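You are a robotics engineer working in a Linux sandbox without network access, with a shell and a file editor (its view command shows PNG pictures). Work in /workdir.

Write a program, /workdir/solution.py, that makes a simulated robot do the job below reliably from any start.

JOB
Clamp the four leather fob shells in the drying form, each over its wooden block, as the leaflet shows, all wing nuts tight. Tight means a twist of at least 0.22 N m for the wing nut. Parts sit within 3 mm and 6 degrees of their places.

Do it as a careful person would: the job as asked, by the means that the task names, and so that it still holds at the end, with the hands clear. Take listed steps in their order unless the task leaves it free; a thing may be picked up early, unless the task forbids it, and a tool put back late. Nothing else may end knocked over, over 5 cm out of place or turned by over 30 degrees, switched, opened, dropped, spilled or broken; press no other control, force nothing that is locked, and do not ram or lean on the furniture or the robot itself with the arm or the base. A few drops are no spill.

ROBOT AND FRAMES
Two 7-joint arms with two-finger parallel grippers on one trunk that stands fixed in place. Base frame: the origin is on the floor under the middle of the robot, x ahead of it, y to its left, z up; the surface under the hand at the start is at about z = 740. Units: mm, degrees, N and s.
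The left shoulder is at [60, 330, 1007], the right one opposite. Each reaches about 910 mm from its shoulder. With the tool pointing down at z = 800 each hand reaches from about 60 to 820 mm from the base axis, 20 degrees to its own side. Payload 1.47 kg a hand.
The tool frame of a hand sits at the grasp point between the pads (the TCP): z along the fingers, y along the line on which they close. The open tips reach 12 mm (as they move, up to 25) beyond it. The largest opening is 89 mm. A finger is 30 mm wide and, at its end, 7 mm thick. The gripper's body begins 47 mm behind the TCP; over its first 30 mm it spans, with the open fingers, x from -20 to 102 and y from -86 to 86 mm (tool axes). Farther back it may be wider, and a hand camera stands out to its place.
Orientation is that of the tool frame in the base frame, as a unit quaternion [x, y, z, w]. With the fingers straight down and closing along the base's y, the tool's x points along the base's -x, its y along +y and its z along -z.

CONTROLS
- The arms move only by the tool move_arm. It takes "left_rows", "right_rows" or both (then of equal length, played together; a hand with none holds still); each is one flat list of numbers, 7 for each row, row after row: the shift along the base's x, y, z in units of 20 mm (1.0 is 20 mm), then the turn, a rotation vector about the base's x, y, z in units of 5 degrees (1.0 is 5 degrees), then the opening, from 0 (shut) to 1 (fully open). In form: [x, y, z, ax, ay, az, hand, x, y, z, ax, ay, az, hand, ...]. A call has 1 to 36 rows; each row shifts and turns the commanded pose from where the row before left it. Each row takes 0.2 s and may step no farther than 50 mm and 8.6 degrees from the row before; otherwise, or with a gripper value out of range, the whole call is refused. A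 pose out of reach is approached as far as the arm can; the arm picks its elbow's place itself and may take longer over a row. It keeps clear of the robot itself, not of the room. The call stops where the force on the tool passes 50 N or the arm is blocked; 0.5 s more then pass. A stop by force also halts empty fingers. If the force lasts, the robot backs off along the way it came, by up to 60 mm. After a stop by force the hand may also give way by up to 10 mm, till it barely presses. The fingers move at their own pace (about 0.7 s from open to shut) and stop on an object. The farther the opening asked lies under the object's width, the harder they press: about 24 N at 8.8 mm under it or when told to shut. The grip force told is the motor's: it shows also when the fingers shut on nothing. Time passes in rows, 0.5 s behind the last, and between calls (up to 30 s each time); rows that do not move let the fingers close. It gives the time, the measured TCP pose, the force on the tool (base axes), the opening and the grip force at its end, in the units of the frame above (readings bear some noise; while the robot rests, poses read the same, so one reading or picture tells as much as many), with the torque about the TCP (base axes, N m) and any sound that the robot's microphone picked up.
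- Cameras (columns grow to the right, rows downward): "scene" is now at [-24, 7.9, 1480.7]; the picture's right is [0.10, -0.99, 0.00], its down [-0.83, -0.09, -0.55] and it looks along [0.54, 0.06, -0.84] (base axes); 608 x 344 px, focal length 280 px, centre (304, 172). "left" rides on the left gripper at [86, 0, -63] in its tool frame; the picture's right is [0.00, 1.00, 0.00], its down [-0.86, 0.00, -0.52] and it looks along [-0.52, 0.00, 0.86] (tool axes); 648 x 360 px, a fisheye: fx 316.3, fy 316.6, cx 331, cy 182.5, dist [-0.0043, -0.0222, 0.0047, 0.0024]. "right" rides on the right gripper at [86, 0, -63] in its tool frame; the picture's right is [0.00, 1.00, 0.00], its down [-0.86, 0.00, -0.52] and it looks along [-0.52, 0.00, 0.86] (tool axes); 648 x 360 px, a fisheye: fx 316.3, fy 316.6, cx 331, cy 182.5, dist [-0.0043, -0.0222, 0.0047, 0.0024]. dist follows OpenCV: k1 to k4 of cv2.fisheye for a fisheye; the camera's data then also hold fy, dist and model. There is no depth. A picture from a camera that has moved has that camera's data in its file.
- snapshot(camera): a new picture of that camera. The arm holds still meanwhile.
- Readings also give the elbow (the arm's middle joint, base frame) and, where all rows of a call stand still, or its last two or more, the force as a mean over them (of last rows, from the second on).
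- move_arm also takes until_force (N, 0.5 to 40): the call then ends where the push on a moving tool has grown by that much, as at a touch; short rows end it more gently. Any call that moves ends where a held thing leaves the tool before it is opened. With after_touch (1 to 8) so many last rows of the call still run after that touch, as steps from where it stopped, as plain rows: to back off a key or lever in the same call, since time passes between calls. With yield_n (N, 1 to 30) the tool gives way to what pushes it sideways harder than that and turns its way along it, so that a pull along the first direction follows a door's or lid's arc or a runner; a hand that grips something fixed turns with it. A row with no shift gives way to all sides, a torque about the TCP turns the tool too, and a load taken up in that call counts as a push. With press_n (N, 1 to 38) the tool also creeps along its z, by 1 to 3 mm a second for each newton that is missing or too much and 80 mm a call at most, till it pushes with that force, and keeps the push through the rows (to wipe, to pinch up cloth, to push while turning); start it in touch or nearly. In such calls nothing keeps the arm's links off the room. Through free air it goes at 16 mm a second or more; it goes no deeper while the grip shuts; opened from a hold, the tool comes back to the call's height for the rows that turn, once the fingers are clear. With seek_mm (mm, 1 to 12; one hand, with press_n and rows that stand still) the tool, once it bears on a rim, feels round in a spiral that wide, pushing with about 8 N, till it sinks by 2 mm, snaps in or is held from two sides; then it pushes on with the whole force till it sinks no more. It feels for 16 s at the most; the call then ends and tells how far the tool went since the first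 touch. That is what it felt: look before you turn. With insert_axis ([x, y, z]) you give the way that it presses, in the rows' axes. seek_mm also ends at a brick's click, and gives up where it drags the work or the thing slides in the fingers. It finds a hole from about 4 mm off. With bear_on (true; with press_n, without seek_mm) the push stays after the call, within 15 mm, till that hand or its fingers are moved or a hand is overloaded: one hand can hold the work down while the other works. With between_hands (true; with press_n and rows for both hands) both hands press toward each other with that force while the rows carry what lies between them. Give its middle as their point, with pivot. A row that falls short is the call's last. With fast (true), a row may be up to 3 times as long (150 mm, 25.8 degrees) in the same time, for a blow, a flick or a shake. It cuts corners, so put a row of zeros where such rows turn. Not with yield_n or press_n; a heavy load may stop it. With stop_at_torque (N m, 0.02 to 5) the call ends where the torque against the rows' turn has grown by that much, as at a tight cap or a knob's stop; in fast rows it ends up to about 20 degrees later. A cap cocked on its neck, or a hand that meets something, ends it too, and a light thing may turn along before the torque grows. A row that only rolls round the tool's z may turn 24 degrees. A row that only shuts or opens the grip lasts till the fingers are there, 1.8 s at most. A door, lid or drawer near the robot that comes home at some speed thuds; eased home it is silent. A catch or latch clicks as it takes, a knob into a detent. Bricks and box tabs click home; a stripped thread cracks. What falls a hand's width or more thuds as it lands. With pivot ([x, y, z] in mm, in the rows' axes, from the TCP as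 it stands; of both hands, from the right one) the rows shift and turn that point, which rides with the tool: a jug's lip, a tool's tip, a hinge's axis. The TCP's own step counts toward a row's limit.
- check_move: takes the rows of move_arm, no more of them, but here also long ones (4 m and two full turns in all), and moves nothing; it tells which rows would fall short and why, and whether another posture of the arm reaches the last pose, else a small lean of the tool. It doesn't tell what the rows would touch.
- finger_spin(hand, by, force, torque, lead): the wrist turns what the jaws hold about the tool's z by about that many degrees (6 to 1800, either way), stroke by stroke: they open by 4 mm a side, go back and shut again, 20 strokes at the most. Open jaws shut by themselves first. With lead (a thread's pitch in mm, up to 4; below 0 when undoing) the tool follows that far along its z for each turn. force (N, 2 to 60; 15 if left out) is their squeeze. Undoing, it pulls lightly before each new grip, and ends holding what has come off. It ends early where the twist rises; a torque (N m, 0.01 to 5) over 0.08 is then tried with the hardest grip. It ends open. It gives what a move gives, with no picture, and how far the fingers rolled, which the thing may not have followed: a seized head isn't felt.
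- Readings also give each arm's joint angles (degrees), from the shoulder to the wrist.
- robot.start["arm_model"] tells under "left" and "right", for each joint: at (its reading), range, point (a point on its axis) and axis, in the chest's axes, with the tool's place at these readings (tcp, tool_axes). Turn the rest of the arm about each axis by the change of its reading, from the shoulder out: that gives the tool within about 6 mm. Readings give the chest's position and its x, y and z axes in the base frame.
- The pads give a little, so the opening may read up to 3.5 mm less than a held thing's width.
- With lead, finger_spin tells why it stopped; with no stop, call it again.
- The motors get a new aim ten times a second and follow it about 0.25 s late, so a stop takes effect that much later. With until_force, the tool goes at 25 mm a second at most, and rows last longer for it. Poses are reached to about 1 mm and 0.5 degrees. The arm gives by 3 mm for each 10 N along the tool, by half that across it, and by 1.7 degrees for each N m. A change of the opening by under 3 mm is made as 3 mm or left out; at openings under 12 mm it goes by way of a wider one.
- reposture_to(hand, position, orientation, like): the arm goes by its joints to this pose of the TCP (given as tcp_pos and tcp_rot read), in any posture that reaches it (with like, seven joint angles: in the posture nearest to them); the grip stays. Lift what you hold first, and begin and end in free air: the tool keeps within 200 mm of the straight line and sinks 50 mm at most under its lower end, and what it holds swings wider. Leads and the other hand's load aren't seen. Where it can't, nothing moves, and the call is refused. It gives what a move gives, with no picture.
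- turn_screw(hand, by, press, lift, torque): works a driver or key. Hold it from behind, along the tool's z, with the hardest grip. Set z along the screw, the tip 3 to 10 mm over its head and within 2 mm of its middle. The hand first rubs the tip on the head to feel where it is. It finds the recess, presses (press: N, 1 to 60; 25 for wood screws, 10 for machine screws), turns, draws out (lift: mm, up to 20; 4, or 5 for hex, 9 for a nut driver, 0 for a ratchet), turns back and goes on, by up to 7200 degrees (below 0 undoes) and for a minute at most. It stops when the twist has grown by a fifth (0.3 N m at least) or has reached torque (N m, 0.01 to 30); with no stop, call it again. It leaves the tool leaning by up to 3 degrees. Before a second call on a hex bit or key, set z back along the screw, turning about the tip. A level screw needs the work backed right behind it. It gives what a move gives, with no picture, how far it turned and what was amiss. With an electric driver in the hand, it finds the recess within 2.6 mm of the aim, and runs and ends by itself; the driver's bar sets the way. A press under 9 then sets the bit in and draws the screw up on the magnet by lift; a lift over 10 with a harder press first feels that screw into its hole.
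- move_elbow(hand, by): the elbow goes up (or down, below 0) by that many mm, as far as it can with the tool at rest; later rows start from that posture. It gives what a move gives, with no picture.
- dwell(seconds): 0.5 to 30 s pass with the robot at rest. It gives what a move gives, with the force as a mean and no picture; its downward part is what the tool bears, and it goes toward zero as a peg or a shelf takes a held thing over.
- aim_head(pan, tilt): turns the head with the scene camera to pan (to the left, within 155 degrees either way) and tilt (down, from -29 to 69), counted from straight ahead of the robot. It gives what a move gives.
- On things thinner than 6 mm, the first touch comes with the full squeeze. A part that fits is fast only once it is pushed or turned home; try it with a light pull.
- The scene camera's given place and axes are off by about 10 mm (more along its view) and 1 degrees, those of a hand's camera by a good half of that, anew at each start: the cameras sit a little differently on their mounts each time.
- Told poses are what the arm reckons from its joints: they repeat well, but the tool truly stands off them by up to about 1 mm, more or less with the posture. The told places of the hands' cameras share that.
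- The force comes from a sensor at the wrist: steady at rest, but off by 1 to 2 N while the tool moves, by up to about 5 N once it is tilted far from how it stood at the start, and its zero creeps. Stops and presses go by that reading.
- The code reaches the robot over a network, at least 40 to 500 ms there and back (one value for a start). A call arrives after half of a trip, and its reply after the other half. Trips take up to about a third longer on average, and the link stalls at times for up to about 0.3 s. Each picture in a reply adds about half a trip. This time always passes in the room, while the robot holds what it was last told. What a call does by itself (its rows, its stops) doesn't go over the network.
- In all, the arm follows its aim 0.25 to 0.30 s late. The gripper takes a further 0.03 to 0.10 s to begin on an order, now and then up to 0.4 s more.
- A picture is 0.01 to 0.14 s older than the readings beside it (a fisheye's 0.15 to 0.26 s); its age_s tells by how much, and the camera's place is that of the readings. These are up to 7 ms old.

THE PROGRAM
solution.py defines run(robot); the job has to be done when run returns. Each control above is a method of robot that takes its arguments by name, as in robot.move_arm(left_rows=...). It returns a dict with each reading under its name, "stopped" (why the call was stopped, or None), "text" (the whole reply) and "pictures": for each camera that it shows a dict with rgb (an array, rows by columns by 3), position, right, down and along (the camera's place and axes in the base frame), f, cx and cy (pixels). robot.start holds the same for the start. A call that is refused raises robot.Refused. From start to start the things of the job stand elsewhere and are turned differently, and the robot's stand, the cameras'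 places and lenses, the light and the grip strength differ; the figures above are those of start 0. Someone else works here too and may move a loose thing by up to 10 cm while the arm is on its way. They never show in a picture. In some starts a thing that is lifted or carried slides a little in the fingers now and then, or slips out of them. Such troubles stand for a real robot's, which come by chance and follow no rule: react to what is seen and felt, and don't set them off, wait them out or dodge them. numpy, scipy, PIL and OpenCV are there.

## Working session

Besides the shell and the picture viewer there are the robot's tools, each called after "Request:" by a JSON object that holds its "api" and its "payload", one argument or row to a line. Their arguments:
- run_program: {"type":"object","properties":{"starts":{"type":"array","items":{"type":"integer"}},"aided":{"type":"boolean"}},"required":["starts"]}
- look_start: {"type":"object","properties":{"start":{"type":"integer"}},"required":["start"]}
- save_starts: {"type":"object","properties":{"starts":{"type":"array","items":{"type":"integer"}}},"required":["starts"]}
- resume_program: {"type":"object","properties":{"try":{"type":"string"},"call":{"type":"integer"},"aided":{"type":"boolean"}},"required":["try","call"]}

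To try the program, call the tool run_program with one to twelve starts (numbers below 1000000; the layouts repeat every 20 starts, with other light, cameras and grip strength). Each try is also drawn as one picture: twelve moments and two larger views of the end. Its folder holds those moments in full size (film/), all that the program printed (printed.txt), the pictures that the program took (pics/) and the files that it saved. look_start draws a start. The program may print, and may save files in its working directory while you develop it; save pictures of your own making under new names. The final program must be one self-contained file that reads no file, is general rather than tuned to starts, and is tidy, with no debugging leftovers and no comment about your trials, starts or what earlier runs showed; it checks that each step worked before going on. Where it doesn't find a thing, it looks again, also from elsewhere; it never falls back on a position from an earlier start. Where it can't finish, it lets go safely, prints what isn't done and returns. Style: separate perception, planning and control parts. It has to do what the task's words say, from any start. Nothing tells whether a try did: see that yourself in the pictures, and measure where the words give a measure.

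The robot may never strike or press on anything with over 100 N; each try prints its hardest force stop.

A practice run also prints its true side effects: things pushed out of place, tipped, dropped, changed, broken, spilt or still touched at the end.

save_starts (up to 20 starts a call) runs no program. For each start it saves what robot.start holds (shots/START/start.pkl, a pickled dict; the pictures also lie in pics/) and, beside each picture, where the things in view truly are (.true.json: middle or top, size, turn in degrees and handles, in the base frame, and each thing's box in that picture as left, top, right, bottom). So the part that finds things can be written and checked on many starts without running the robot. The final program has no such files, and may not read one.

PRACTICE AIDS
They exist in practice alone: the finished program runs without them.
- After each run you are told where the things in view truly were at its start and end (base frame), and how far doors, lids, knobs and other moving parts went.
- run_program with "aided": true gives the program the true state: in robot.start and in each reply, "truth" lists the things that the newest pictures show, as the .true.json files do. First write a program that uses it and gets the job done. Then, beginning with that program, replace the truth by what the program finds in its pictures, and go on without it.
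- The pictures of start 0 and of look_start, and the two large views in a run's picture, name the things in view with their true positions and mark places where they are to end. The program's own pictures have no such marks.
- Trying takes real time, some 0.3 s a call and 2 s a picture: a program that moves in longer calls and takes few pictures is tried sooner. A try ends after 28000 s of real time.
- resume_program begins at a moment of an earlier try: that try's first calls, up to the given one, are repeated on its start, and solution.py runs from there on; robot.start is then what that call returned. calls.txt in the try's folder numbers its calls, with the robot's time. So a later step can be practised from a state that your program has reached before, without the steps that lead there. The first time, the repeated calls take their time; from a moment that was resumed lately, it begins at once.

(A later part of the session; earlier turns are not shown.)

```bash
cd /workdir; cat src/c_perception.py
```

```text
# ======================================================================================
# Perception: shapes are found by colour, then laid onto the edges in the pictures
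# ======================================================================================

CAMERA_MOUNT = pose((86.1, 0, -63), turn(Y, -31.15) @ turn(Z, 90))

# Spreads of a guessed pose: x, y, z in mm, turns about them in degrees.
LOOSE = (10, 10, 5, 8, 8, 15)
LEVEL = (20, 20, 1, 0.01, 0.01, 6)


def blur(image, sigma):
    return cv2.GaussianBlur(image, (0, 0), sigma)


def sample(image, pixels):
    pixels = pixels.astype(np.float32)
    return cv2.remap(image, pixels[..., 0], pixels[..., 1], cv2.INTER_LINEAR, borderMode=cv2.BORDER_REPLICATE)


def fill_hull(image, pixels, value):
    cv2.fillConvexPoly(image, cv2.convexHull(np.round(pixels).astype(np.int32)), value)


def round_kernel(size):
    return cv2.getStructuringElement(cv2.MORPH_ELLIPSE, (size, size))


class Grid:
    """A level map whose columns run along x and whose rows run along y."""

    def __init__(self, low, high, cell):
        self.low, self.cell = np.array(low[:2], float), cell
        self.columns, self.rows = ((np.array(high[:2]) - self.low) / cell + 1).astype(int)

    def pixels(self, points):
        return (np.asarray(points)[..., :2] - self.low) / self.cell

    def places(self, pixels):
        return np.asarray(pixels) * self.cell + self.low

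    def all_places(self, z):
        places = self.places(np.dstack(np.meshgrid(np.arange(self.columns), np.arange(self.rows))))
        return np.dstack([places, np.full(places.shape[:2], z)])


class Optics:
    """What is learnt about one camera: how it sits on its mount, and how it shows the mat."""

    def __init__(self):
        self.correction = np.eye(4)
        self.mat_samples = []

    def mat_colour(self, tones):
        """The mat's colour as this camera shows it, over all its pictures that have much mat in them."""
        brightness, red, yellow = tones.reshape(-1, 3)[::7].T
        green = (yellow - red > 0.2) & (red < -0.03) & (brightness > np.log(40))
        if green.mean() > 0.12:
            self.mat_samples.append((np.median(red[green]), np.median(yellow[green])))
        return np.median(self.mat_samples, axis=0) if self.mat_samples else np.array([-0.13, 0.24])


class View:
    """One picture with its camera. The gap of the fingers is given for a hand's camera."""

    def __init__(self, picture, optics, gap=None):
        axes = np.column_stack([picture["right"], picture["down"], picture["along"]])
        self.told = pose(picture["position"], Rotation.from_matrix(axes).as_matrix())
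        self.tool = self.told @ inverse(CAMERA_MOUNT)
        self.optics, self.gap = optics, gap
        self.focal = np.array([picture["f"], picture.get("fy", picture["f"])])
        self.centre = np.array([picture["cx"], picture["cy"]])
        self.fisheye = picture["dist"] if picture.get("model") == "fisheye" else None
        self.rgb = blur(picture["rgb"].astype(np.float32), 0.7)
        self.size = np.array(self.rgb.shape[1::-1])
        logs = np.log(blur(self.rgb, 0.7) + 4)
        self.tones = np.dstack([logs[..., 1], logs[..., 0] - logs[..., 1], logs[..., 1] - logs[..., 2]])
        self.tones[..., 1:] -= optics.mat_colour(self.tones)

    @property
    def camera(self):
        return self.told @ self.optics.correction

    @property
    def eye(self):
        return self.camera[:3, 3]

    def project(self, points, camera=None):
        camera = self.camera if camera is None else camera
        seen = (np.asarray(points) - camera[:3, 3]) @ camera[:3, :3]
        if self.fisheye is None:
            return seen[..., :2] / np.maximum(seen[..., 2:], 1) * self.focal + self.centre
        radius = np.linalg.norm(seen[..., :2], axis=-1, keepdims=True) + 1e-9
        angle = np.arctan2(radius, seen[..., 2:])
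        bent = angle * np.polyval(np.r_[self.fisheye[::-1], 1], np.minimum(angle, 1.4) ** 2)
        return seen[..., :2] * bent / radius * self.focal + self.centre

    def on_level(self, pixels, z):
        """Where the lines of sight through these pixels meet the level z."""
        plane = (np.asarray(pixels, float) - self.centre) / self.focal
        bent = np.linalg.norm(plane, axis=-1, keepdims=True) + 1e-9
        angle = np.arctan(bent)
        if self.fisheye is not None:
            for _ in range(8):
                angle = bent / np.polyval(np.r_[self.fisheye[::-1], 1], angle ** 2)
        rays = np.concatenate([plane * np.sin(angle) / bent, np.cos(angle)], -1) @ self.camera[:3, :3].T
        return self.eye + rays * (z - self.eye[2]) / np.minimum(rays[..., 2:], -1e-3)

    def hidden(self, covers=()):
        """Mask of what the picture's border, the fingers and the covers (shape, pose) hide."""
        mask = np.ones(self.size[::-1], np.uint8)
        mask[1:-1, 1:-1] = 0
        bodies = [carry(T, body) for shape, T in covers for body in shape.bodies]
        if self.gap is not None:
            bodies += [carry(self.tool, body) for body in finger_bodies(round(self.gap))]
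            columns, rows = np.meshgrid(np.arange(self.size[0]), np.arange(self.size[1]))
            mask[np.hypot(columns - self.centre[0], rows - self.centre[1]) > self.focal[0]] = 1
        for body in bodies:
            fill_hull(mask, self.project(body), 1)
        return cv2.dilate(mask, round_kernel(7)).astype(np.float32)

    def from_above(self, grid, z, covers=()):
        """The tones of the level z on a grid, and where they are known."""
        pixels = self.project(grid.all_places(z))
        return sample(self.tones, pixels), sample(self.hidden(covers), pixels) < 0.5


class Overhead:
    """A view redrawn as from straight above its camera, true to scale on the level z."""

    def __init__(self, view, grid, z, covers):
        self.eye, self.grid, self.z = view.eye, grid, z
        self.tones, self.known = view.from_above(grid, z, covers)
        scaled = self.tones * np.float32((1, 3, 2))
        dx, dy = (cv2.Sobel(scaled, -1, i, 1 - i) / 8 for i in (1, 0))
        across = [np.linalg.norm(dx * np.cos(a) + dy * np.sin(a), axis=2) for a in np.arange(8) * np.pi / 8]
        edges = [np.tanh(np.maximum(across[k] - across[k - 4], 0) / 0.05).astype(np.float32) for k in range(8)]
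        self.edges = np.array([np.where(self.known, blur(cv2.dilate(edge, round_kernel(3)), 0.7), np.float32(0.25))
                               for edge in edges])

    def project(self, points):
        return self.grid.pixels(self.eye + (points - self.eye) * (self.z - self.eye[2]) / (points - self.eye)[..., 2:])

    def likeness(self, colour, radius):
        """How much of the colour there is near each cell, from 0 to 1."""
        like = np.exp(-0.5 * np.square((self.tones[..., 1:] - colour) / 0.09).sum(2)) * self.known
        size = radius / self.grid.cell
        return cv2.dilate(blur(like.astype(np.float32), size / 5), round_kernel(int(size / 3) * 2 + 1))


def edge_normals(corners):
    sides = np.roll(corners, -1, 0) - corners
    return unit(np.c_[sides[:, 1], -sides[:, 0]])


def mirrors_ceiling(sight, normals):
    """Whether polished faces, seen from the directions `sight`, show the bright ceiling rather than the table."""
    facing = (sight * normals).sum(1)
    return (facing > 0) & (2 * facing * normals[:, 2] > sight[:, 2])


def visible_marks(shape, T, view):
    """The marks that face the view, as rows of point, normal in the picture, and style."""
    points, styles = shape.marks[:, :3], shape.marks[:, 9]
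    places, outward, faces = carry(T, points), shape.marks[:, 3:6] @ T[:3, :3].T, shape.marks[:, 6:9] @ T[:3, :3].T
    sight = unit(view.eye - places)
    contrast = np.where(styles == GLINT, 1 * mirrors_ceiling(sight, faces) - mirrors_ceiling(sight, outward), 1)
    tangents = view.project(places + 0.1 * np.cross(faces, outward)) - view.project(places)
    normals = unit(np.c_[-tangents[:, 1], tangents[:, 0]]) * contrast[:, None]
    return np.c_[points, normals, styles][((sight * faces).sum(1) > 0.3) & (contrast != 0)]


def contour(shape, T, view, step=3.0):
    """The shape's edges as the view would show them: points of the shape, normals in the picture, styles."""
    hulls = []
    for body in shape.drawn:
        pixels = view.project(carry(T, body))
        order = cv2.convexHull(pixels.astype(np.float32), returnPoints=False)[:, 0]
        hulls.append((body[order], pixels[order]))
    rows, from_top = [], (view.eye - T[:3, 3]) @ T[:3, 2] > 0
    for body, (points, corners) in zip(shape.drawn, hulls):
        lengths = np.linalg.norm(np.roll(corners, -1, 0) - corners, axis=1)
        run = np.r_[0, np.cumsum(lengths)]
        along = np.arange(step / 2, run[-1], step)
        side = np.searchsorted(run, along) - 1
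        share = ((along - run[side]) / lengths[side])[:, None]
        between = points[side] + share * (np.roll(points, -1, 0) - points)[side]
        pixels = corners[side] + share * (np.roll(corners, -1, 0) - corners)[side]
        outside = np.ones(len(side), bool)
        for _, other in hulls:
            if other is not corners:
                normals = edge_normals(other)
                outside &= (pixels @ normals.T - (other * normals).sum(1)).max(1) > 1
        shown = (outside | (body is shape.dome and from_top)) & (between[:, 2] > shape.sunk_to)
        rows.append(np.c_[between, edge_normals(corners)[side], np.where(outside, OUTLINE, SHADE)][shown])
    rows.append(visible_marks(shape, T, view))
    rows = np.vstack(rows)
    return rows[:, :3], rows[:, 3:5], rows[:, 5].astype(int)


class Edges:
    """For each visible point of a shape's contour, the best edge of the picture within `reach` pixels."""

    def __init__(self, shape, T, view, hidden, reach):
        points, normals, styles = contour(shape, T, view)
        pixels = view.project(carry(T, points))
        visible = sample(hidden, pixels[:, None])[:, 0] < 0.5 if len(points) else np.zeros(0, bool)
        self.view, self.total = view, len(points)
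        self.points, self.normals, self.styles = points[visible], normals[visible], styles[visible]
        self.found, self.strength = pixels[visible], np.zeros(visible.sum())
        if visible.any():
            self._search(reach)

    def _search(self, reach):
        offsets = np.arange(-reach - 2.5, reach + 2.51, 0.5)
        colours = sample(self.view.rgb, self.found[:, None] + offsets[:, None] * self.normals[:, None])
        colours /= colours.mean(1, keepdims=True) + 12
        change = colours[:, 6:-2] - colours[:, 2:-6]
        brighter = change.mean(2)
        hue = np.hypot(change[..., 0] - change[..., 1], 0.7 * (change[..., 1] - change[..., 2]))
        groove = ((colours[:, 8:] + colours[:, :-8]) / 2 - colours[:, 4:-4]).mean(2)
        slope, contrast = (colours[:, 8:] - colours[:, :-8]).mean(2), np.hypot(brighter, 3 * hue)
        response = np.choose(self.styles[:, None], [contrast, -brighter, 2 * groove, 3 * hue - brighter, brighter, slope])
        offsets = offsets[4:-4]
        peak = (response[:, 1:-1] >= response[:, :-2]) & (response[:, 1:-1] > response[:, 2:])
        merit = np.where(peak, response[:, 1:-1], 0) * np.exp(-0.5 * (offsets[1:-1] / reach) ** 2)
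        best, index = merit.argmax(1) + 1, np.arange(len(merit))
        before, top, after = (response[index, best + k] for k in (-1, 0, 1))
        fine = np.clip((after - before) / (2 * np.maximum(2 * top - before - after, 1e-6)), -1, 1)
        self.found = self.found + (offsets[best] + 0.5 * fine)[:, None] * self.normals
        self.strength = np.where(merit.max(1) > 0, np.clip((top - 0.025) / 0.1, 0, 1), 0)

    def misses(self, T, camera=None):
        return ((self.view.project(carry(T, self.points), camera) - self.found) * self.normals).sum(1)

    def agreement(self, T):
        return np.sqrt(self.strength) * np.exp(-0.5 * (self.misses(T) / np.where(self.styles == SHADE, 2, 1)) ** 2)


def robust_step(misses, weights, offset, spread, softness):
    """Gauss-Newton step for misses(step), drawn toward -offset with the given spread."""
    step, probe = np.zeros(len(offset)), 0.02
    start = misses(step)
    slopes = np.column_stack([(misses(probe * axis) - start) / probe for axis in np.eye(len(step))])
    prior = np.diag(1 / np.square(np.asarray(spread, float)))
    for _ in range(6):
        weighted = slopes.T * weights / (1 + ((start + slopes @ step) / softness) ** 2)
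        step = -np.linalg.solve(weighted @ slopes + prior, weighted @ start + prior @ offset)
    return step


class Sighting:
    """A fitted pose, with the shares of its outer and inner contour that lie on edges of the pictures."""

    def __init__(self, shape, T, quality=0.0, detail=0.0, visible=0.0):
        self.shape, self.pose, self.quality, self.detail, self.visible = shape, T, quality, detail, visible

    @property
    def centre(self):
        return self.shape.centre(self.pose)

    @property
    def merit(self):
        return self.quality * (0.6 + 0.4 * self.detail) * min(self.visible + 0.4, 1)


def fit(shape, guess, views, spread, reaches=(6, 4, 2, 2), covers=(), axes=np.eye(3), start=None):
    """Lay the shape onto the views. The spread of the guess is given along `axes`."""
    both_axes = np.kron(np.eye(2), axes)
    hidden = [view.hidden(covers) for view in views]
    T = guess if start is None else start
    for reach in reaches:
        edges = [Edges(shape, T, view, mask, reach) for view, mask in zip(views, hidden)]
        weights = np.concatenate([e.strength * np.where(e.styles == SHADE, 0.15, 1) for e in edges])
        step = robust_step(lambda s: np.concatenate([e.misses(nudged(T, both_axes @ s)) for e in edges]),
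                           weights, both_axes.T @ difference(T, guess), spread, max(reach / 3, 0.7))
        T = nudged(T, both_axes @ step)
    agreements = [e.agreement(T) for e in edges]
    outer = [a[e.styles < HOLE] for a, e in zip(agreements, edges)]
    inner = np.concatenate([a[e.styles >= HOLE] for a, e in zip(agreements, edges)])
    return Sighting(shape, T, min((a.mean() for a in outer if len(a) >= 10), default=0.0),
                    inner.mean() if len(inner) >= 10 else 0.8, max(len(e.points) / max(e.total, 1) for e in edges))


def fit_thoroughly(shape, guess, views, spread, reaches=(6, 4, 2, 2), **options):
    """fit(), begun anew from jolts of the best pose so far, as edges that lie close are easily mistaken."""
    best = fit(shape, guess, views, spread, reaches, **options)
    jolts = np.diag([1.5, 1.5, 1.5, 7, 7, 7])
    for jolt in np.vstack([jolts, -jolts])[::-1]:
        if best.quality < 0.8:
            other = fit(shape, guess, views, spread, (3, 2, 2), start=nudged(best.pose, jolt), **options)
            best = other if other.merit > best.merit + 0.01 else best
    return best


def tempered(sighting, guess, view, covers):
    """The fitted pose, drawn back to the guess in each direction that only a few, far or slanting edges vouch for."""
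    T = sighting.pose
    edges = Edges(sighting.shape, T, view, view.hidden(covers), 2)
    step = robust_step(lambda s: edges.misses(nudged(T, s)), edges.agreement(T), difference(T, guess),
                       (0.2, 0.2, 0.3, 0.01, 0.01, 0.2), softness=100)
    return nudged(T, step)


def search(shape, sides, view, middle, span, covers=(), count=16, yaws=None):
    """Rough poses, best first, in which the shape may rest on one of the sides within the span round the middle."""
    z, tile = middle[2] + min(shape.middle[2], 7), 64
    cell = 1.4 * (view.eye[2] - z) / view.focal[0]
    margin, tiles = int(2.2 * shape.radius / cell + 8), int(2 * span / cell / tile + 1)
    half = (tiles * tile / 2 + margin) * cell
    grid = Grid(np.subtract(middle, half), np.add(middle, half), cell)
    top = Overhead(view, grid, z, covers)
    likeness = top.likeness(shape.colour, shape.radius)
    windows = np.lib.stride_tricks.sliding_window_view(top.edges, (tile, tile), axis=(1, 2))
    yaw_step = np.clip(np.degrees(4 * cell / shape.radius), 3, 20)
    rests = [shape.resting(turn(Z, yaw) @ swing(side, -Z), middle[2]) for side in sides
             for yaw in np.arange(*(yaws or (0, 360 if any(side[:2]) else shape.period)), yaw_step)]
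    best, which = np.zeros(likeness.shape, np.float32), np.zeros(likeness.shape, int)
    for corner in margin + tile * np.array(list(np.ndindex(tiles, tiles))):
        area = np.s_[corner[1]:corner[1] + tile, corner[0]:corner[0] + tile]
        if likeness[area].max() < 0.3:
            continue
        scores = []
        for rest in rests:
            T = shifted(rest, (*grid.places(corner + tile // 2), 0))
            points, normals, _ = contour(shape, T, top, step=2.0)
            keep = slice(None, None, len(points) // 120 + 1)
            starts = np.round(top.project(carry(T, points[keep]))).astype(int) - tile // 2
            columns, rows = np.clip(starts, 0, np.array(windows.shape[2:0:-1]) - 1).T
            direction = np.round(np.arctan2(normals[keep, 1], normals[keep, 0]) / (np.pi / 8)).astype(int) % 8
            scores.append(windows[direction, rows, columns].mean(0))
        best[area], which[area] = np.max(scores, 0) * np.minimum(likeness[area] / 0.4, 1), np.argmax(scores, 0)
    found = []
    while len(found) < count and best.max() > 0.3:
        row, column = np.unravel_index(best.argmax(), best.shape)
        found.append(shifted(rests[which[row, column]], (*grid.places((column, row)), 0)))
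        cv2.circle(best, (int(column), int(row)), int(0.2 * shape.radius / cell + 2), 0, -1)
    return found


def looks_right(sighting, view, covers=(), on_table=False):
    """Whether the picture has the shape's colour within its outline. A wing nut shows it only where it glints."""
    shape, mask = sighting.shape, np.zeros(view.size[::-1], np.uint8)
    for body in shape.bodies:
        fill_hull(mask, view.project(carry(sighting.pose, body)), 1)
    shown = view.hidden(covers) < 0.5
    inside = shown & (cv2.erode(mask, round_kernel(3)) > 0)
    around = shown & (cv2.dilate(mask, round_kernel(15)) > cv2.dilate(mask, round_kernel(7)))
    coloured = np.linalg.norm(view.tones[..., 1:] - shape.colour, axis=2) < (0.3 if shape is WASHER else 0.14)
    within, without = (np.sum(coloured & area) / max(area.sum(), 1) for area in (inside, around))
    return within > 0.45 if shape is not NUT else within > 0.15 + 1.5 * without * on_table


def overlap(a, b):
    """Whether two sightings cannot both be true."""
    if (a.shape is FRAME) != (b.shape is FRAME):
        return False
    return norm((a.centre - b.centre)[:2]) < 0.55 * (a.shape.radius + b.shape.radius)


def distinct(sightings):
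    """The best of each group of sightings that overlap."""
    kept = []
    for sighting in sorted(sightings, key=lambda s: -s.merit):
        if not any(overlap(sighting, other) for other in kept):
            kept.append(sighting)
    return kept


def spot(shapes, view, middle, span, covers, any_side=True, on_table=True):
    """The loose parts that a view shows within the span round the middle, which also gives their level."""
    found = []
    for shape in shapes:
        sides = shape.usual_sides + (shape.other_sides if any_side else ())
        for T in search(shape, sides, view, middle, span, covers):
            sighting = fit(shape, T, [view], LOOSE, (4, 3, 2, 2), covers)
            if sighting.merit > 0.45 and looks_right(sighting, view, covers, on_table):
                found.append(sighting)
    return distinct(found)


def find_large(shape, view, middle, span, covers=(), yaws=None, spread=LEVEL):
    """The base, the frame or the leaflet in a view, or None."""
    guesses = search(shape, shape.usual_sides, view, middle, span, covers, yaws=yaws)
    found = [fit(shape, T, [view], spread, (8, 5, 3, 2), covers) for T in guesses]
    found = [s for s in found if s.merit > 0.4 and looks_right(s, view, covers)]
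    return max(found, key=lambda s: s.merit, default=None)


def refit_leaflet(guess, view, covers):
    """The leaflet's pose from a view of its foot, or the guess if that is not seen well."""
    starts = [guess @ pose((x, y, 0)) for x in (-30, -10, 10) for y in (-15, 15)]
    found = [fit(LEAFLET, guess, [view], (20, 20, 0.01, 0.01, 0.01, 2), (14, 8, 4, 2), covers, start=T) for T in starts]
    best = max(found, key=lambda s: s.quality)
    return best.pose if best.quality > 0.7 else guess


def find_stud(over, base_top, view, covers):
    """How far the stud stands from where it is expected, under the pose `over`."""
    guess = pose((*over[:2, 3], base_top))
    seen = fit_thoroughly(STUD, guess, [view], (0.7, 0.7, 0.1, 0.01, 0.01, 0.01), (3, 2, 2), covers=covers)
    return (seen.pose - guess)[:3, 3] * (1, 1, 0) * (seen.quality > 0.55 and seen.visible > 0.55)


def turned_over(shape, T):
    about_middle = pose(shape.middle, turn(X, 180)) @ pose(-shape.middle)
    return T @ about_middle


def identify(part, views):
    """What lies where the part was seen, from close views, or None. Other parts and ways of lying are tried too."""

    def best_of(guesses):
        found = [fit(shape, T, views, LOOSE, (10, 6, 4, 2, 2)) for shape, T in guesses]
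        found = [s for s in found if norm((s.centre - part.centre)[:2]) < 20 + part.shape.radius]
        return max(found, key=lambda s: s.merit + 0.03 * (tilt(s.pose) < 35) + 0.05 * (s.shape is part.shape),
                   default=Sighting(part.shape, part.pose))

    best = best_of([(part.shape, part.pose)])
    if best.merit < 0.8:
        foot = (*part.centre[:2], part.shape.bottom(part.pose))
        guesses = [(shape, T) for shape in ([FRAME] if part.shape is FRAME else SMALL_PARTS)
                   for T in search(shape, shape.usual_sides + shape.other_sides, views[-1], foot, 30, count=5)]
        best = best_of([(best.shape, best.pose)] + guesses)
    shape = best.shape
    if (0, 0, 1) in shape.other_sides:
        best = best_of([(shape, best.pose), (shape, turned_over(shape, best.pose))])
    best = fit_thoroughly(best.shape, best.pose, views, LOOSE, (2, 2))
    if best.merit < 0.5 or not any(looks_right(best, view) for view in views):
        return None
    if shape is WASHER and tilt(best.pose) > 90:
        best.pose = turned_over(shape, best.pose)
    return best


def fit_held(shape, grip, view):
    """The held part in the tool frame, given as `grip` before it may have slid or swung between the pads."""
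    guess, axes, pads = view.tool @ grip, view.tool[:3, :3], pose((0, 0, fingertip(view.gap) - 5))
    best = fit_thoroughly(shape, guess, [view], (1, 1.5, 2, 1.5, 4, 3), axes=axes)
    if best.merit < 0.72:
        for swung, slid in itertools.product((0, -12, 12, -25, 25), (0, 4, 9)):
            seed = view.tool @ pads @ pose((0, 0, slid), turn(Y, swung)) @ inverse(pads) @ grip
            other = fit(shape, seed, [view], (3, 1.5, 3, 1.5, 6, 3), axes=axes)
            if other.merit > best.merit + 0.05:
                best = other
    best.pose = inverse(view.tool) @ best.pose
    return best


def fit_on_stud(guess, view):
    """A wing nut on its stud, however far it may have turned from the guess."""
    spread, reaches = (1.5, 1.5, 2, 0.3, 0.3, 10), (10, 6, 4, 2, 2)
    best = fit_thoroughly(NUT, guess, [view], spread, reaches)
    if best.quality < 0.62:
        others = [fit(NUT, guess @ level_pose(0, 0, 0, yaw), [view], spread, reaches) for yaw in range(30, 151, 20)]
        best = max([best] + others, key=lambda s: s.quality + 0.05 * (s is best))
    return best


def calibrate(views, seen, guess, height_spread):
    """Fit the camera's place on its mount, and the frame's pose, to views in which the frame was `seen`."""
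    optics, T = views[0].optics, guess
    edges = [Edges(FRAME, FRAME.twin_nearest(S, T), view, view.hidden(), 3) for view, S in zip(views, seen)]
    for number, softness in enumerate((20, 6, 2, 1, 0.7, 0.7)):
        if number >= 3:
            edges = [Edges(FRAME, T, view, view.hidden(), 3) for view in views]

        def misses(step):
            correction = nudged(optics.correction, step[6:])
            return np.concatenate([e.misses(nudged(T, step[:6]), e.view.told @ correction) for e in edges])

        offset = np.r_[difference(T, guess), difference(optics.correction, np.eye(4))]
        spread = (30, 30, height_spread, 0.005, 0.005, 10, 5, 5, 5, 0.6, 0.6, 0.6)
        step = robust_step(misses, np.concatenate([e.strength for e in edges]), offset, spread, softness)
        T, optics.correction = nudged(T, step[:6]), nudged(optics.correction, step[6:])
    return Sighting(FRAME, T, min(e.agreement(T).mean() for e in edges if len(e.points)), 1.0, 1.0)


BOARD_HEIGHT, UNKNOWN_HEIGHT = 7.0, 30.0


def ground_heights(view, grid, table, covers=()):
    """How high the ground may be over the table, told by its colour, and where the view shows it."""
    tones, known = view.from_above(grid, table, covers)
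    tones = blur(tones, 1.0)
    lit = tones[..., 0] > np.log(20)
    mat = lit & (np.linalg.norm(tones[..., 1:] - MAT, axis=2) < 0.09)
    board = lit & (np.linalg.norm(tones[..., 1:] - WOOD, axis=2) < 0.16)
    heights = np.select([mat, board], [0, BOARD_HEIGHT], UNKNOWN_HEIGHT).astype(np.float32)
    thin_seams_removed = cv2.morphologyEx(heights, cv2.MORPH_OPEN, round_kernel(5))
    return np.maximum(thin_seams_removed, np.minimum(heights, BOARD_HEIGHT)), known


def table_corners(view, grid, table):
    """The corners of the rectangle round the mat."""
    heights, known = ground_heights(view, grid, table)
    mat = cv2.morphologyEx(((heights == 0) & known).astype(np.uint8), cv2.MORPH_OPEN, round_kernel(9))
    _, labels, stats, _ = cv2.connectedComponentsWithStats(mat)
    areas = stats[1:, cv2.CC_STAT_AREA]
    large = np.isin(labels, 1 + np.flatnonzero(areas > 0.05 * areas.max(initial=0)))
    if not large.any():
        return None
    return grid.places(cv2.boxPoints(cv2.minAreaRect(cv2.findNonZero(large.astype(np.uint8)))))
```

```bash
cd /workdir; cat src/d_planning.py
```

```text
# ======================================================================================
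# Planning: where there is room, how a part is held, and the way there
# ======================================================================================

SIDES = {"left": 1, "right": -1}
OTHER = {"left": "right", "right": "left"}
SHOULDER = {side: np.array([60.0, 330.0 * sign, 1007.0]) for side, sign in SIDES.items()}
UPPER_ARM, FOREARM, WRIST_OFFSET, HAND_LENGTH, PEDESTAL_RADIUS = 297.7, 351.2, 76.0, 247.0, 85.0
WRIST_POINTS = box((-45, 45), (-45, 45), (-62, 0), 45)
FINGERS_DOWN = np.diag([1.0, -1.0, -1.0])
TABLE_HEIGHT, WALL_HEIGHT = 740.0, 2000.0
UPRIGHT = 35  # A part that is tilted less than this stands on its foot.
LEAN_RANGE = (-20, 85)
DETOUR = 60.0  # The cost of putting a part down to take it anew.
ROW_SHIFT, ROW_TURN = 45.0, 8.0


def hand_pose(place, facing, lean=0.0):
    """Fingers down, with the camera on the side `facing`. A lean swings the fingers to that side."""
    return pose(place, turn(Z, facing) @ FINGERS_DOWN @ turn(Y, lean))


def facing_of(tool):
    return azimuth(tool[:3, 1]) + 90


def bearing(side, place):
    return azimuth(np.asarray(place)[:2] - SHOULDER[side][:2])


def twist_of(side, tool):
    """How far the hand is turned from facing away from its shoulder."""
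    return wrap(facing_of(tool) - bearing(side, tool[:3, 3]))


def posture(side, tool):
    """With the elbow up: how near the arm is to its limits of reach, bend and roll (1 is at them), and its wrist."""
    along = tool[:3, 2]
    root = tool[:3, 3] - HAND_LENGTH * along - SHOULDER[side]
    offset = unit(root * (1, 1, 0))
    for _ in range(4):
        wrist = root - WRIST_OFFSET * offset
        stretch = norm(wrist)
        cosine = (FOREARM ** 2 + stretch ** 2 - UPPER_ARM ** 2) / (2 * FOREARM * stretch)
        slope = np.arcsin(wrist[2] / stretch) - np.arccos(min(cosine, 1)) - np.radians(12.75)
        forearm = unit(wrist * (1, 1, 0)) * np.cos(slope) + Z * np.sin(slope)
        offset = unit(forearm - along * (forearm @ along))
    bend, roll = angle_between(forearm, along), azimuth(offset @ tool[:3, :3]) * SIDES[side]
    loads = [(stretch - 560) / 78, (220 - stretch) / 95, (45 - bend) / 27, (roll - 90) / 78, (-roll - 90) / 62]
    return np.maximum(loads, 0), SHOULDER[side] + wrist


@dataclass
class Hold:
    """A part between the fingers: its pose in the tool frame, its width there, and where it lay."""

    shape: Shape
    grip: np.ndarray
    width: float
    origin: np.ndarray

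    def tool_for(self, T):
        return T @ inverse(self.grip)

    @property
    def points(self):
        return carry(self.grip, box(*zip(self.shape.points.min(0), self.shape.points.max(0)), 10))

    @property
    def upright(self):
        """Whether the part stands about upright when the fingers point down."""
        return angle_between(self.grip[:3, 2], -Z) < UPRIGHT

    def put_down_leans(self):
        """Leans of the hand at which the part, let go, ends upright, or else on its side, or else as it is.

        Yields the detours that are then needed in all, and the leans with their costs.
        """
        up = self.grip[:3, 2]
        righting = (np.degrees(np.arctan2(up[0], -up[2])) + 110) % 360 - 110
        for detours, wanted, slack in ((1, righting, self.shape.topple), (2, righting - 90, 20)):
            leans = np.unique(np.clip(wanted - np.linspace(0, slack, 5), *LEAN_RANGE))
            leans = [(lean, 8 * ((wanted - lean) / slack) ** 2) for lean in leans if abs(wanted - lean) < slack + 0.1]
            if leans and abs(up[1]) < 0.5:
                yield detours, leans
        yield 3, [(0.0, 0.0)]


class World:
    """What is known of the table and the things on it."""

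    def __init__(self):
        self.table = TABLE_HEIGHT
        self.grid = Grid((-150, -1100), (1400, 1100), 3.0)
        self.ground = np.full((self.grid.rows, self.grid.columns), UNKNOWN_HEIGHT, np.float32)
        self.walls = np.zeros_like(self.ground)
        self.corners = self.base = self.leaflet = None
        self.parking = {}  # For each side, where its hand waits while the other one works.
        self.loose = []  # Sightings of the parts that are yet to be fitted.
        self.fitted = {}  # For each filled place, its part's pose in the base's frame.

    def fitted_things(self):
        return [(place.shape, self.base @ T) for place, T in self.fitted.items()]

    def things(self, without=None):
        large = [(shape, T) for shape, T in ((BASE, self.base), (LEAFLET, self.leaflet)) if T is not None]
        return large + self.fitted_things() + [(s.shape, s.pose) for s in self.loose if s is not without]

    def fence_in(self, corners):
        """Take all beyond the table's sides and far edge for a wall, and mark the arms' pedestals."""
        self.corners, self.walls = corners.astype(np.float32), np.zeros_like(self.ground)
        normals = edge_normals(corners)
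        normals *= np.sign(((corners - corners.mean(0)) * normals).sum(1, keepdims=True))
        places = self.grid.all_places(0)[..., :2]
        for corner, normal in zip(corners, normals):
            if normal[0] > normals[:, 0].min():
                self.walls[(places - corner) @ normal > -10] = WALL_HEIGHT
        for shoulder in SHOULDER.values():
            self.walls[np.linalg.norm(places - shoulder[:2], axis=2) < PEDESTAL_RADIUS] = WALL_HEIGHT

    def map_ground(self, view):
        heights, known = ground_heights(view, self.grid, self.table, self.things())
        sight = self.grid.all_places(self.table) - view.eye
        known &= np.linalg.norm(sight[..., :2], axis=2) < -1.7 * sight[..., 2]
        self.ground[known] = heights[known]

    def note(self, sightings):
        """Take in newly seen loose parts. Of two accounts of one spot, the clearer stays."""
        fitted = [Sighting(shape, T) for shape, T in self.fitted_things()]
        new = [s for s in sightings if not any(s.shape is f.shape and norm(s.centre - f.centre) < 6 for f in fitted)]
        on_table = [s for s in new if cv2.pointPolygonTest(self.corners, s.centre[:2].tolist(), True) > -15]
        self.loose = distinct(on_table + self.loose)

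    def forget(self, part):
        self.loose = [s for s in self.loose if s is not part]

    def vacate(self, part):
        """Note that a loose part has been picked up, which leaves the ground under it bare."""
        self.forget(part)
        height = BOARD_HEIGHT * (part.shape.bottom(part.pose) > self.table + BOARD_HEIGHT / 2)
        bare = np.zeros_like(self.ground)
        fill_hull(bare, self.grid.pixels(carry(part.pose, part.shape.points)), 1)
        self.ground[bare > 0] = height

    def level_under(self, point):
        """The height of the table there, or of the form."""
        if np.all(np.abs(carry(inverse(self.base), point)[:2]) < BASE.points.max(0)[:2]):
            return self.base[2, 3] + FRAME_TOP * (STEPS["frame"][0] in self.fitted)
        return self.table + BOARD_HEIGHT / 2


class Relief:
    """The heights of all that a hand might meet: `close` for the fingers, `wide` with a margin all round."""

    def __init__(self, world, without=None):
        self.world, self.grid = world, world.grid
        things = np.zeros_like(world.ground)
        bodies = [carry(T, body) for shape, T in world.things(without) for body in shape.bodies]
        for body in sorted(bodies, key=lambda points: points[:, 2].max()):
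            fill_hull(things, self.grid.pixels(body), float(body[:, 2].max() - world.table))
        self.close = world.table + np.maximum(things, np.minimum(world.ground, BOARD_HEIGHT))
        self.wide = world.table + cv2.dilate(np.maximum.reduce([things, world.ground, world.walls]), round_kernel(7))

    def room(self, points, heights):
        cells = np.clip(np.round(self.grid.pixels(points)).astype(int), 0, (self.grid.columns - 1, self.grid.rows - 1))
        return (points[:, 2] - heights[cells[:, 1], cells[:, 0]]).min()

    def arm_room(self, tool, wrist, more_points=np.zeros((0, 3))):
        return self.room(np.vstack([carry(tool, HAND_POINTS), carry(tool, more_points), wrist + WRIST_POINTS]), self.wide)

    def crowds(self, side, tool, wrist):
        """Whether the hand comes near the other arm, which is parked over the line from its shoulder to its hand."""
        other = OTHER[side]
        parked = np.linspace(SHOULDER[other], self.world.parking[other][:3, 3], 10)[:, None, :2]
        hand = np.array([tool[:3, 3], carry(tool, (0, 0, -HAND_LENGTH)), wrist])[:, :2]
        distances = np.linalg.norm(parked - hand, axis=2)
        return distances.min() < 220 or distances[0, 0] < 280 or SIDES[side] * tool[1, 3] < -230

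    def cost(self, side, tool):
        """How awkward the pose is for the arm; infinite if it is out of reach or there is no room for the hand."""
        loads, wrist = posture(side, tool)
        room = self.arm_room(tool, wrist) if loads.max() <= 1 and not self.crowds(side, tool, wrist) else -1
        return loads.sum() + 20 * np.sum(loads ** 5) + max(25 - room, 0) / 3 if room >= 0 else np.inf

    def free_spots(self, radius, spacing=14):
        """Places on the mat with nothing within the radius."""
        distance = cv2.distanceTransform((self.wide <= self.world.table).astype(np.uint8), cv2.DIST_L2, 3)
        rows, columns = np.nonzero(distance[::spacing, ::spacing] * self.grid.cell > radius)
        return self.grid.places(np.c_[columns, rows] * spacing)


def cheapest(options):
    """Of tuples that begin with a cost, the cheapest that is possible, or None."""
    return min((option for option in options if option[0] < np.inf), key=lambda option: option[0], default=None)


def rows_between(a, b):
    step = difference(b, a)
    return int(np.ceil(max(norm(step[:3]) / ROW_SHIFT, norm(step[3:]) / ROW_TURN)))


def blend(side, start, goal):
    """Poses from start to goal that keep off the shoulder and never wind the wrist through its limit."""
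    ends = (start, goal)
    twists = np.array([twist_of(side, T) for T in ends])
    leans = np.array([to_rotvec(hand_pose(0, facing_of(T))[:3, :3].T @ T[:3, :3]) for T in ends])
    inner = min(280, *(norm(T[:2, 3] - SHOULDER[side][:2]) for T in ends))
    turned = abs(twists[1] - twists[0] + wrap(bearing(side, goal[:3, 3]) - bearing(side, start[:3, 3])))
    count = max(rows_between(start, goal), int(np.hypot(turned, norm(leans[1] - leans[0])) / ROW_TURN + 1))
    poses = []
    for share in np.linspace(0, 1, count + 1):
        weights = np.array([1 - share, share])
        place = weights @ [start[:3, 3], goal[:3, 3]]
        outward = (place - SHOULDER[side]) * (1, 1, 0)
        place += unit(outward) * max(inner - norm(outward), 0)
        poses.append(hand_pose(place, bearing(side, place) + weights @ twists) @ pose(0, from_rotvec(weights @ leans)))
    return poses


def drawn_in(side, tool, by):
    """The pose with the fingers straight down, nearer to the shoulder by that much."""
    outward = (tool[:3, 3] - SHOULDER[side]) * (1, 1, 0)
    return hand_pose(tool[:3, 3] - unit(outward) * min(by, norm(outward) - 280), facing_of(tool))


def route(side, start, goal, carried, relief, margin=15.0):
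    """Poses that take the tool and the carried points up, across and down again."""
    allowed = max(1.05, *(posture(side, T)[0].max() for T in (start, goal)))
    ceiling = max(start[2, 3], goal[2, 3], relief.world.table + 260)
    options = []
    for by in (None, 0, 120, 260):
        stations = [start, goal] if by is None else [start, drawn_in(side, start, by), drawn_in(side, goal, by), goal]
        way = [T for a, b in zip(stations, stations[1:]) for T in blend(side, a, b)]
        needs = np.array([T[2, 3] + margin - relief.arm_room(T, posture(side, T)[1], carried) for T in way])
        level = needs[needs <= ceiling].max(initial=0)
        way = [shifted(T, Z * max(level - T[2, 3], 0)) for T in way]
        faults = np.sum(needs > ceiling) + sum(posture(side, T)[0].max() > allowed for T in way)
        options.append((100 * faults + len(way) + level / 20, way))
    way = cheapest(options)[1]
    rise = way[:1] * 2 if rows_between(start, way[0]) and way[0][2, 3] > start[2, 3] + 2 else []
    descent = [way[-1], goal] if way[-1][2, 3] > goal[2, 3] + 2 else [goal]
    return rise + way[1:-1] + (way[-1:] if len(descent) > 1 else []) + descent


def parking(side, relief):
    """A pose that leaves the form and the scene camera's view free."""
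    headings = SIDES[side] * np.arange(25, -6, -10)
    poses = [hand_pose((*(SHOULDER[side] + 350 * heading_vector(h))[:2], 980), h) for h in headings]
    beside = box((-60, 60), (-130, 130), (0, 0), 20)
    return next((T for T in poses if relief.room(carry(T, beside), relief.wide) > 0), poses[-1])


def aimed(target, distance, facing, lean):
    """The tool's pose when its camera looks at the target from that distance."""
    camera = hand_pose(0, facing, lean) @ CAMERA_MOUNT
    return hand_pose(np.asarray(target) - camera[:3, 3] - distance * camera[:3, 2], facing, lean)


def viewpoint(side, relief, target, distance, facing, lean=0.0):
    """Cost and pose for a look at the target, as near to the facing and lean as is easy, or None."""
    options = []
    for turned, leaned in itertools.product(range(-180, 180, 30), (0, 15, -15, 30, 45)):
        tool = aimed(target, distance, facing + turned, lean + leaned)
        fingers_free = relief.room(carry(tool, finger_points(FULL_GAP)), relief.wide) > 10
        options.append((relief.cost(side, tool) + abs(turned) / 20 + abs(leaned) / 4 if fingers_free else np.inf, tool))
    return cheapest(options)


def side_step(side, relief, tool, distance=75.0):
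    """A pose beside this one for a second look."""
    steps = [tool[:3, :3] @ direction * (1, 1, 0) for direction in (Y, -Y, (Y - X) / 1.4, (-Y - X) / 1.4)]
    poses = [shifted(tool, distance * step) for step in steps]
    return (cheapest((relief.cost(side, T) + k / 2, T) for k, T in enumerate(poses)) or (0, tool))[1]


@dataclass
class Grasp:
    side: str
    tool: np.ndarray
    hold: Hold
    opening: float
    cost: float
    detours: int = 0


def holds(part):
    """Cost, tool pose and width for each way to take the part."""
    shape, T = part.shape, part.pose
    standing, points = tilt(T) < UPRIGHT, carry(T, shape.points)
    if shape in (FRAME, WASHER):
        styles = [(0, 0, 0), (0, 25, 14), (0, -18, 14)] if shape is WASHER and standing else [(0, 0, 0)]
    elif standing:
        styles = [(0, 0, 0), (0.35, 0, 10), (-0.35, 0, 10), (0, 25, 14), (0, -18, 14)]
    else:
        styles = [(0.8 if tilt(T) < 135 else 0, 0, 0), (0.4, -30, 18), (0, 0, 14), (0, 25, 14)]
    closings = [(T[:3, :3] @ heading_vector(heading), cost) for heading, cost in shape.closings]
    if shape is NUT and not standing:
        closings = [(unit(T[:3, 0] * (1, 1, 0)), 0)]
    elif UPRIGHT <= tilt(T) < 135:
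        closings.append((unit(T[:3, 2] * (1, 1, 0)), 10))
    for (across, cost), sign, (offset, lean, more) in itertools.product(closings, (1, -1), styles):
        if abs(across[2]) > 0.6:
            continue
        down = -T[:3, 2] if standing else unit(across * across[2] - Z)
        axes = np.column_stack([np.cross(sign * across, down), sign * across, down])
        origin = carry(T, shape.waist if standing else shape.middle)
        local = (points - origin) @ axes
        depth = local[:, 2].max() - (shape.grip_height + FLANGE * (shape.dome is not None) if standing else 0.5)
        ahead = offset * np.ptp(local[:, 0]) / 2
        between = local[(np.abs(local[:, 0] - ahead) < 15) & (local[:, 2] < depth), 1]
        width = np.ptp(between)
        if width < FULL_GAP - 8:
            tip = pose((ahead, (between.min() + between.max()) / 2, depth - 5 * abs(np.sin(np.radians(lean)))), turn(Y, lean))
            yield cost + more, pose(origin, axes) @ tip @ pose((10 * np.sign(lean), 0, -fingertip(width))), width


def plan_placing(side, hold, place, relief, bias=lambda side, tool: 0):
    """Cost and pose in the base's frame for putting the held part straight into its place, or None."""
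    if not hold.upright:
        return None
    tools = [hold.tool_for(relief.world.base @ T) for T in place.poses()]
    return cheapest((relief.cost(side, tool) + bias(side, tool), T) for tool, T in zip(tools, place.poses()))


def stand_off(place, tool):
    """From where a held part is lined up with its place, so that it hides little of what guides it."""
    behind = 12 * heading_vector(facing_of(tool)) if place.on_stud else 90 * X * (place.shape is FRAME)
    return Z * (place.entry + 20) - behind


def plan_grasp(part, place, relief, bias=lambda side, tool: 0):
    """The best way to take the part for this place, or None. The relief leaves the part out."""
    options = []
    for (cost, tool, width), side in itertools.product(holds(part), SIDES):
        cost += relief.cost(side, tool) + bias(side, tool)
        if cost < np.inf:
            openings = [min(width + spare, FULL_GAP) for spare in (16, 12, 8)]
            rooms = [relief.room(carry(tool, finger_points(gap)), relief.close) for gap in openings]
            cramped, opening = cheapest((2 * k + 0.7 * max(-room, 0) + 4 * max(-room - 5, 0), gap)
                                        for k, (room, gap) in enumerate(zip(rooms, openings)))
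            hold = Hold(part.shape, inverse(tool) @ part.pose, width, part.pose)
            options.append(Grasp(side, tool, hold, opening, cost + cramped))
    best = None
    for grasp in sorted(options, key=lambda option: option.cost):
        if best is None or grasp.cost < best.cost:
            placing = plan_placing(grasp.side, grasp.hold, place, relief)
            grasp.detours = 0 if placing else next(grasp.hold.put_down_leans())[0]
            grasp.cost += placing[0] if placing else DETOUR * grasp.detours
            best = grasp if best is None or grasp.cost < best.cost else best
    return best


def settled(shape, T, level):
    """How a part that is let go in this pose comes to lie."""
    up = T[:3, 2]
    lies = Z if tilt(T) < shape.topple + 1 else -Z if tilt(T) > 135 else unit(up * (1, 1, 0))
    return shape.resting(swing(up, lies) @ T[:3, :3], level, shape.centre(T))


def put_down_spots(side, tool, hold, relief):
    """Points of free mat within the hand's reach, near to it and to the form; failing that, where the part lay."""
    world, shape = relief.world, hold.shape
    for spare in (22, 8):
        spots = [spot for spot in at_height(relief.free_spots(shape.radius + spare), world.table)
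                 if relief.cost(side, hand_pose(spot + 30 * Z, bearing(side, spot))) < np.inf]
        if len(spots) >= 3:
            return sorted(spots, key=lambda spot: norm(spot - tool[:3, 3]) + norm(spot - world.base[:3, 3]))[:40]
    return spots + [np.r_[shape.centre(hold.origin)[:2], shape.bottom(hold.origin)]]


def plan_put_down(side, tool, hold, place, relief):
    """The tool's pose for setting the held part down, so that it can be taken better, or None."""
    world, shape, fingers = relief.world, hold.shape, finger_points(hold.width)
    spots, plans = put_down_spots(side, tool, hold, relief), []
    for detours, leans in hold.put_down_leans():
        options = []
        for (lean, cost), spot, twist in itertools.product(leans, spots, range(-140, 141, 20)):
            turned = hand_pose(0, bearing(side, spot) + twist, lean) @ hold.grip
            goal = hold.tool_for(shape.resting(turned[:3, :3], spot[2], spot))
            drop = max(spot[2] - carry(goal, fingers)[:, 2].min(), 0)
            goal = shifted(goal, Z * drop)
            way = (apart(goal, tool) + apart(goal, world.base)) / 150 + abs(twist - twist_of(side, tool)) / 90
            options.append((relief.cost(side, goal) + cost + drop + way, goal))
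        for rank, (cost, goal) in enumerate(sorted(options, key=lambda option: option[0])[:120]):
            if cost == np.inf or (rank > 15 and plans and cheapest(plans)[0] < DETOUR * detours):
                break
            grasp = plan_grasp(Sighting(shape, settled(shape, goal @ hold.grip, world.table)), place, relief)
            plans.append((cost + (grasp.cost if grasp else 5 * DETOUR), goal))
        if plans and cheapest(plans)[0] < DETOUR * detours:
            break
    return cheapest(plans)[1] if plans else None


@dataclass
class NutGrip:
    """A way to hold a wing nut on its stud."""

    facing: float  # Of the hand, from the line of the wings.
    width: float
    height: float  # Of the fingertips over the base.


BY_TIPS = NutGrip(90, WING_SPAN, WASHER_TOP + HUB_HEIGHT)
BY_FLATS = NutGrip(0, WING_THICKNESS + 1, STUD_HEIGHT + 2)


def turning_pose(stud, facing, grip=BY_TIPS):
    """The hand on a wing nut; `stud` is the stud's point in the base's top face."""
    return hand_pose(stud + Z * (grip.height + fingertip(grip.width)), facing)


def plan_strokes(place, relief, bias=lambda side, tool: 0):
    """Cost, side and the facing at which the half turns of a wing nut end, or None."""
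    stud = carry(relief.world.base, place.pose[:3, 3] * (1, 1, 0))
    options = []
    for side, twist in itertools.product(SIDES, range(-150, -29, 20)):
        sweep = [turning_pose(stud, bearing(side, stud) + twist + more) for more in range(0, 181, 20)]
        options.append((max(relief.cost(side, T) for T in sweep) + bias(side, sweep[0]), side, facing_of(sweep[0])))
    return cheapest(options)


def plan_pull(world):
    """How far the base has to come toward the robot so that the hands can work at all of its studs."""
    for distance in range(0, 41, 5):
        moved = copy.copy(world)
        moved.base = shifted(world.base, -X * distance)
        relief = Relief(moved)
        plans = [plan_strokes(place, relief) for place in STEPS["wing nuts"]]
        if all(plan and plan[0] < 6 for plan in plans):
            break
    return distance
```

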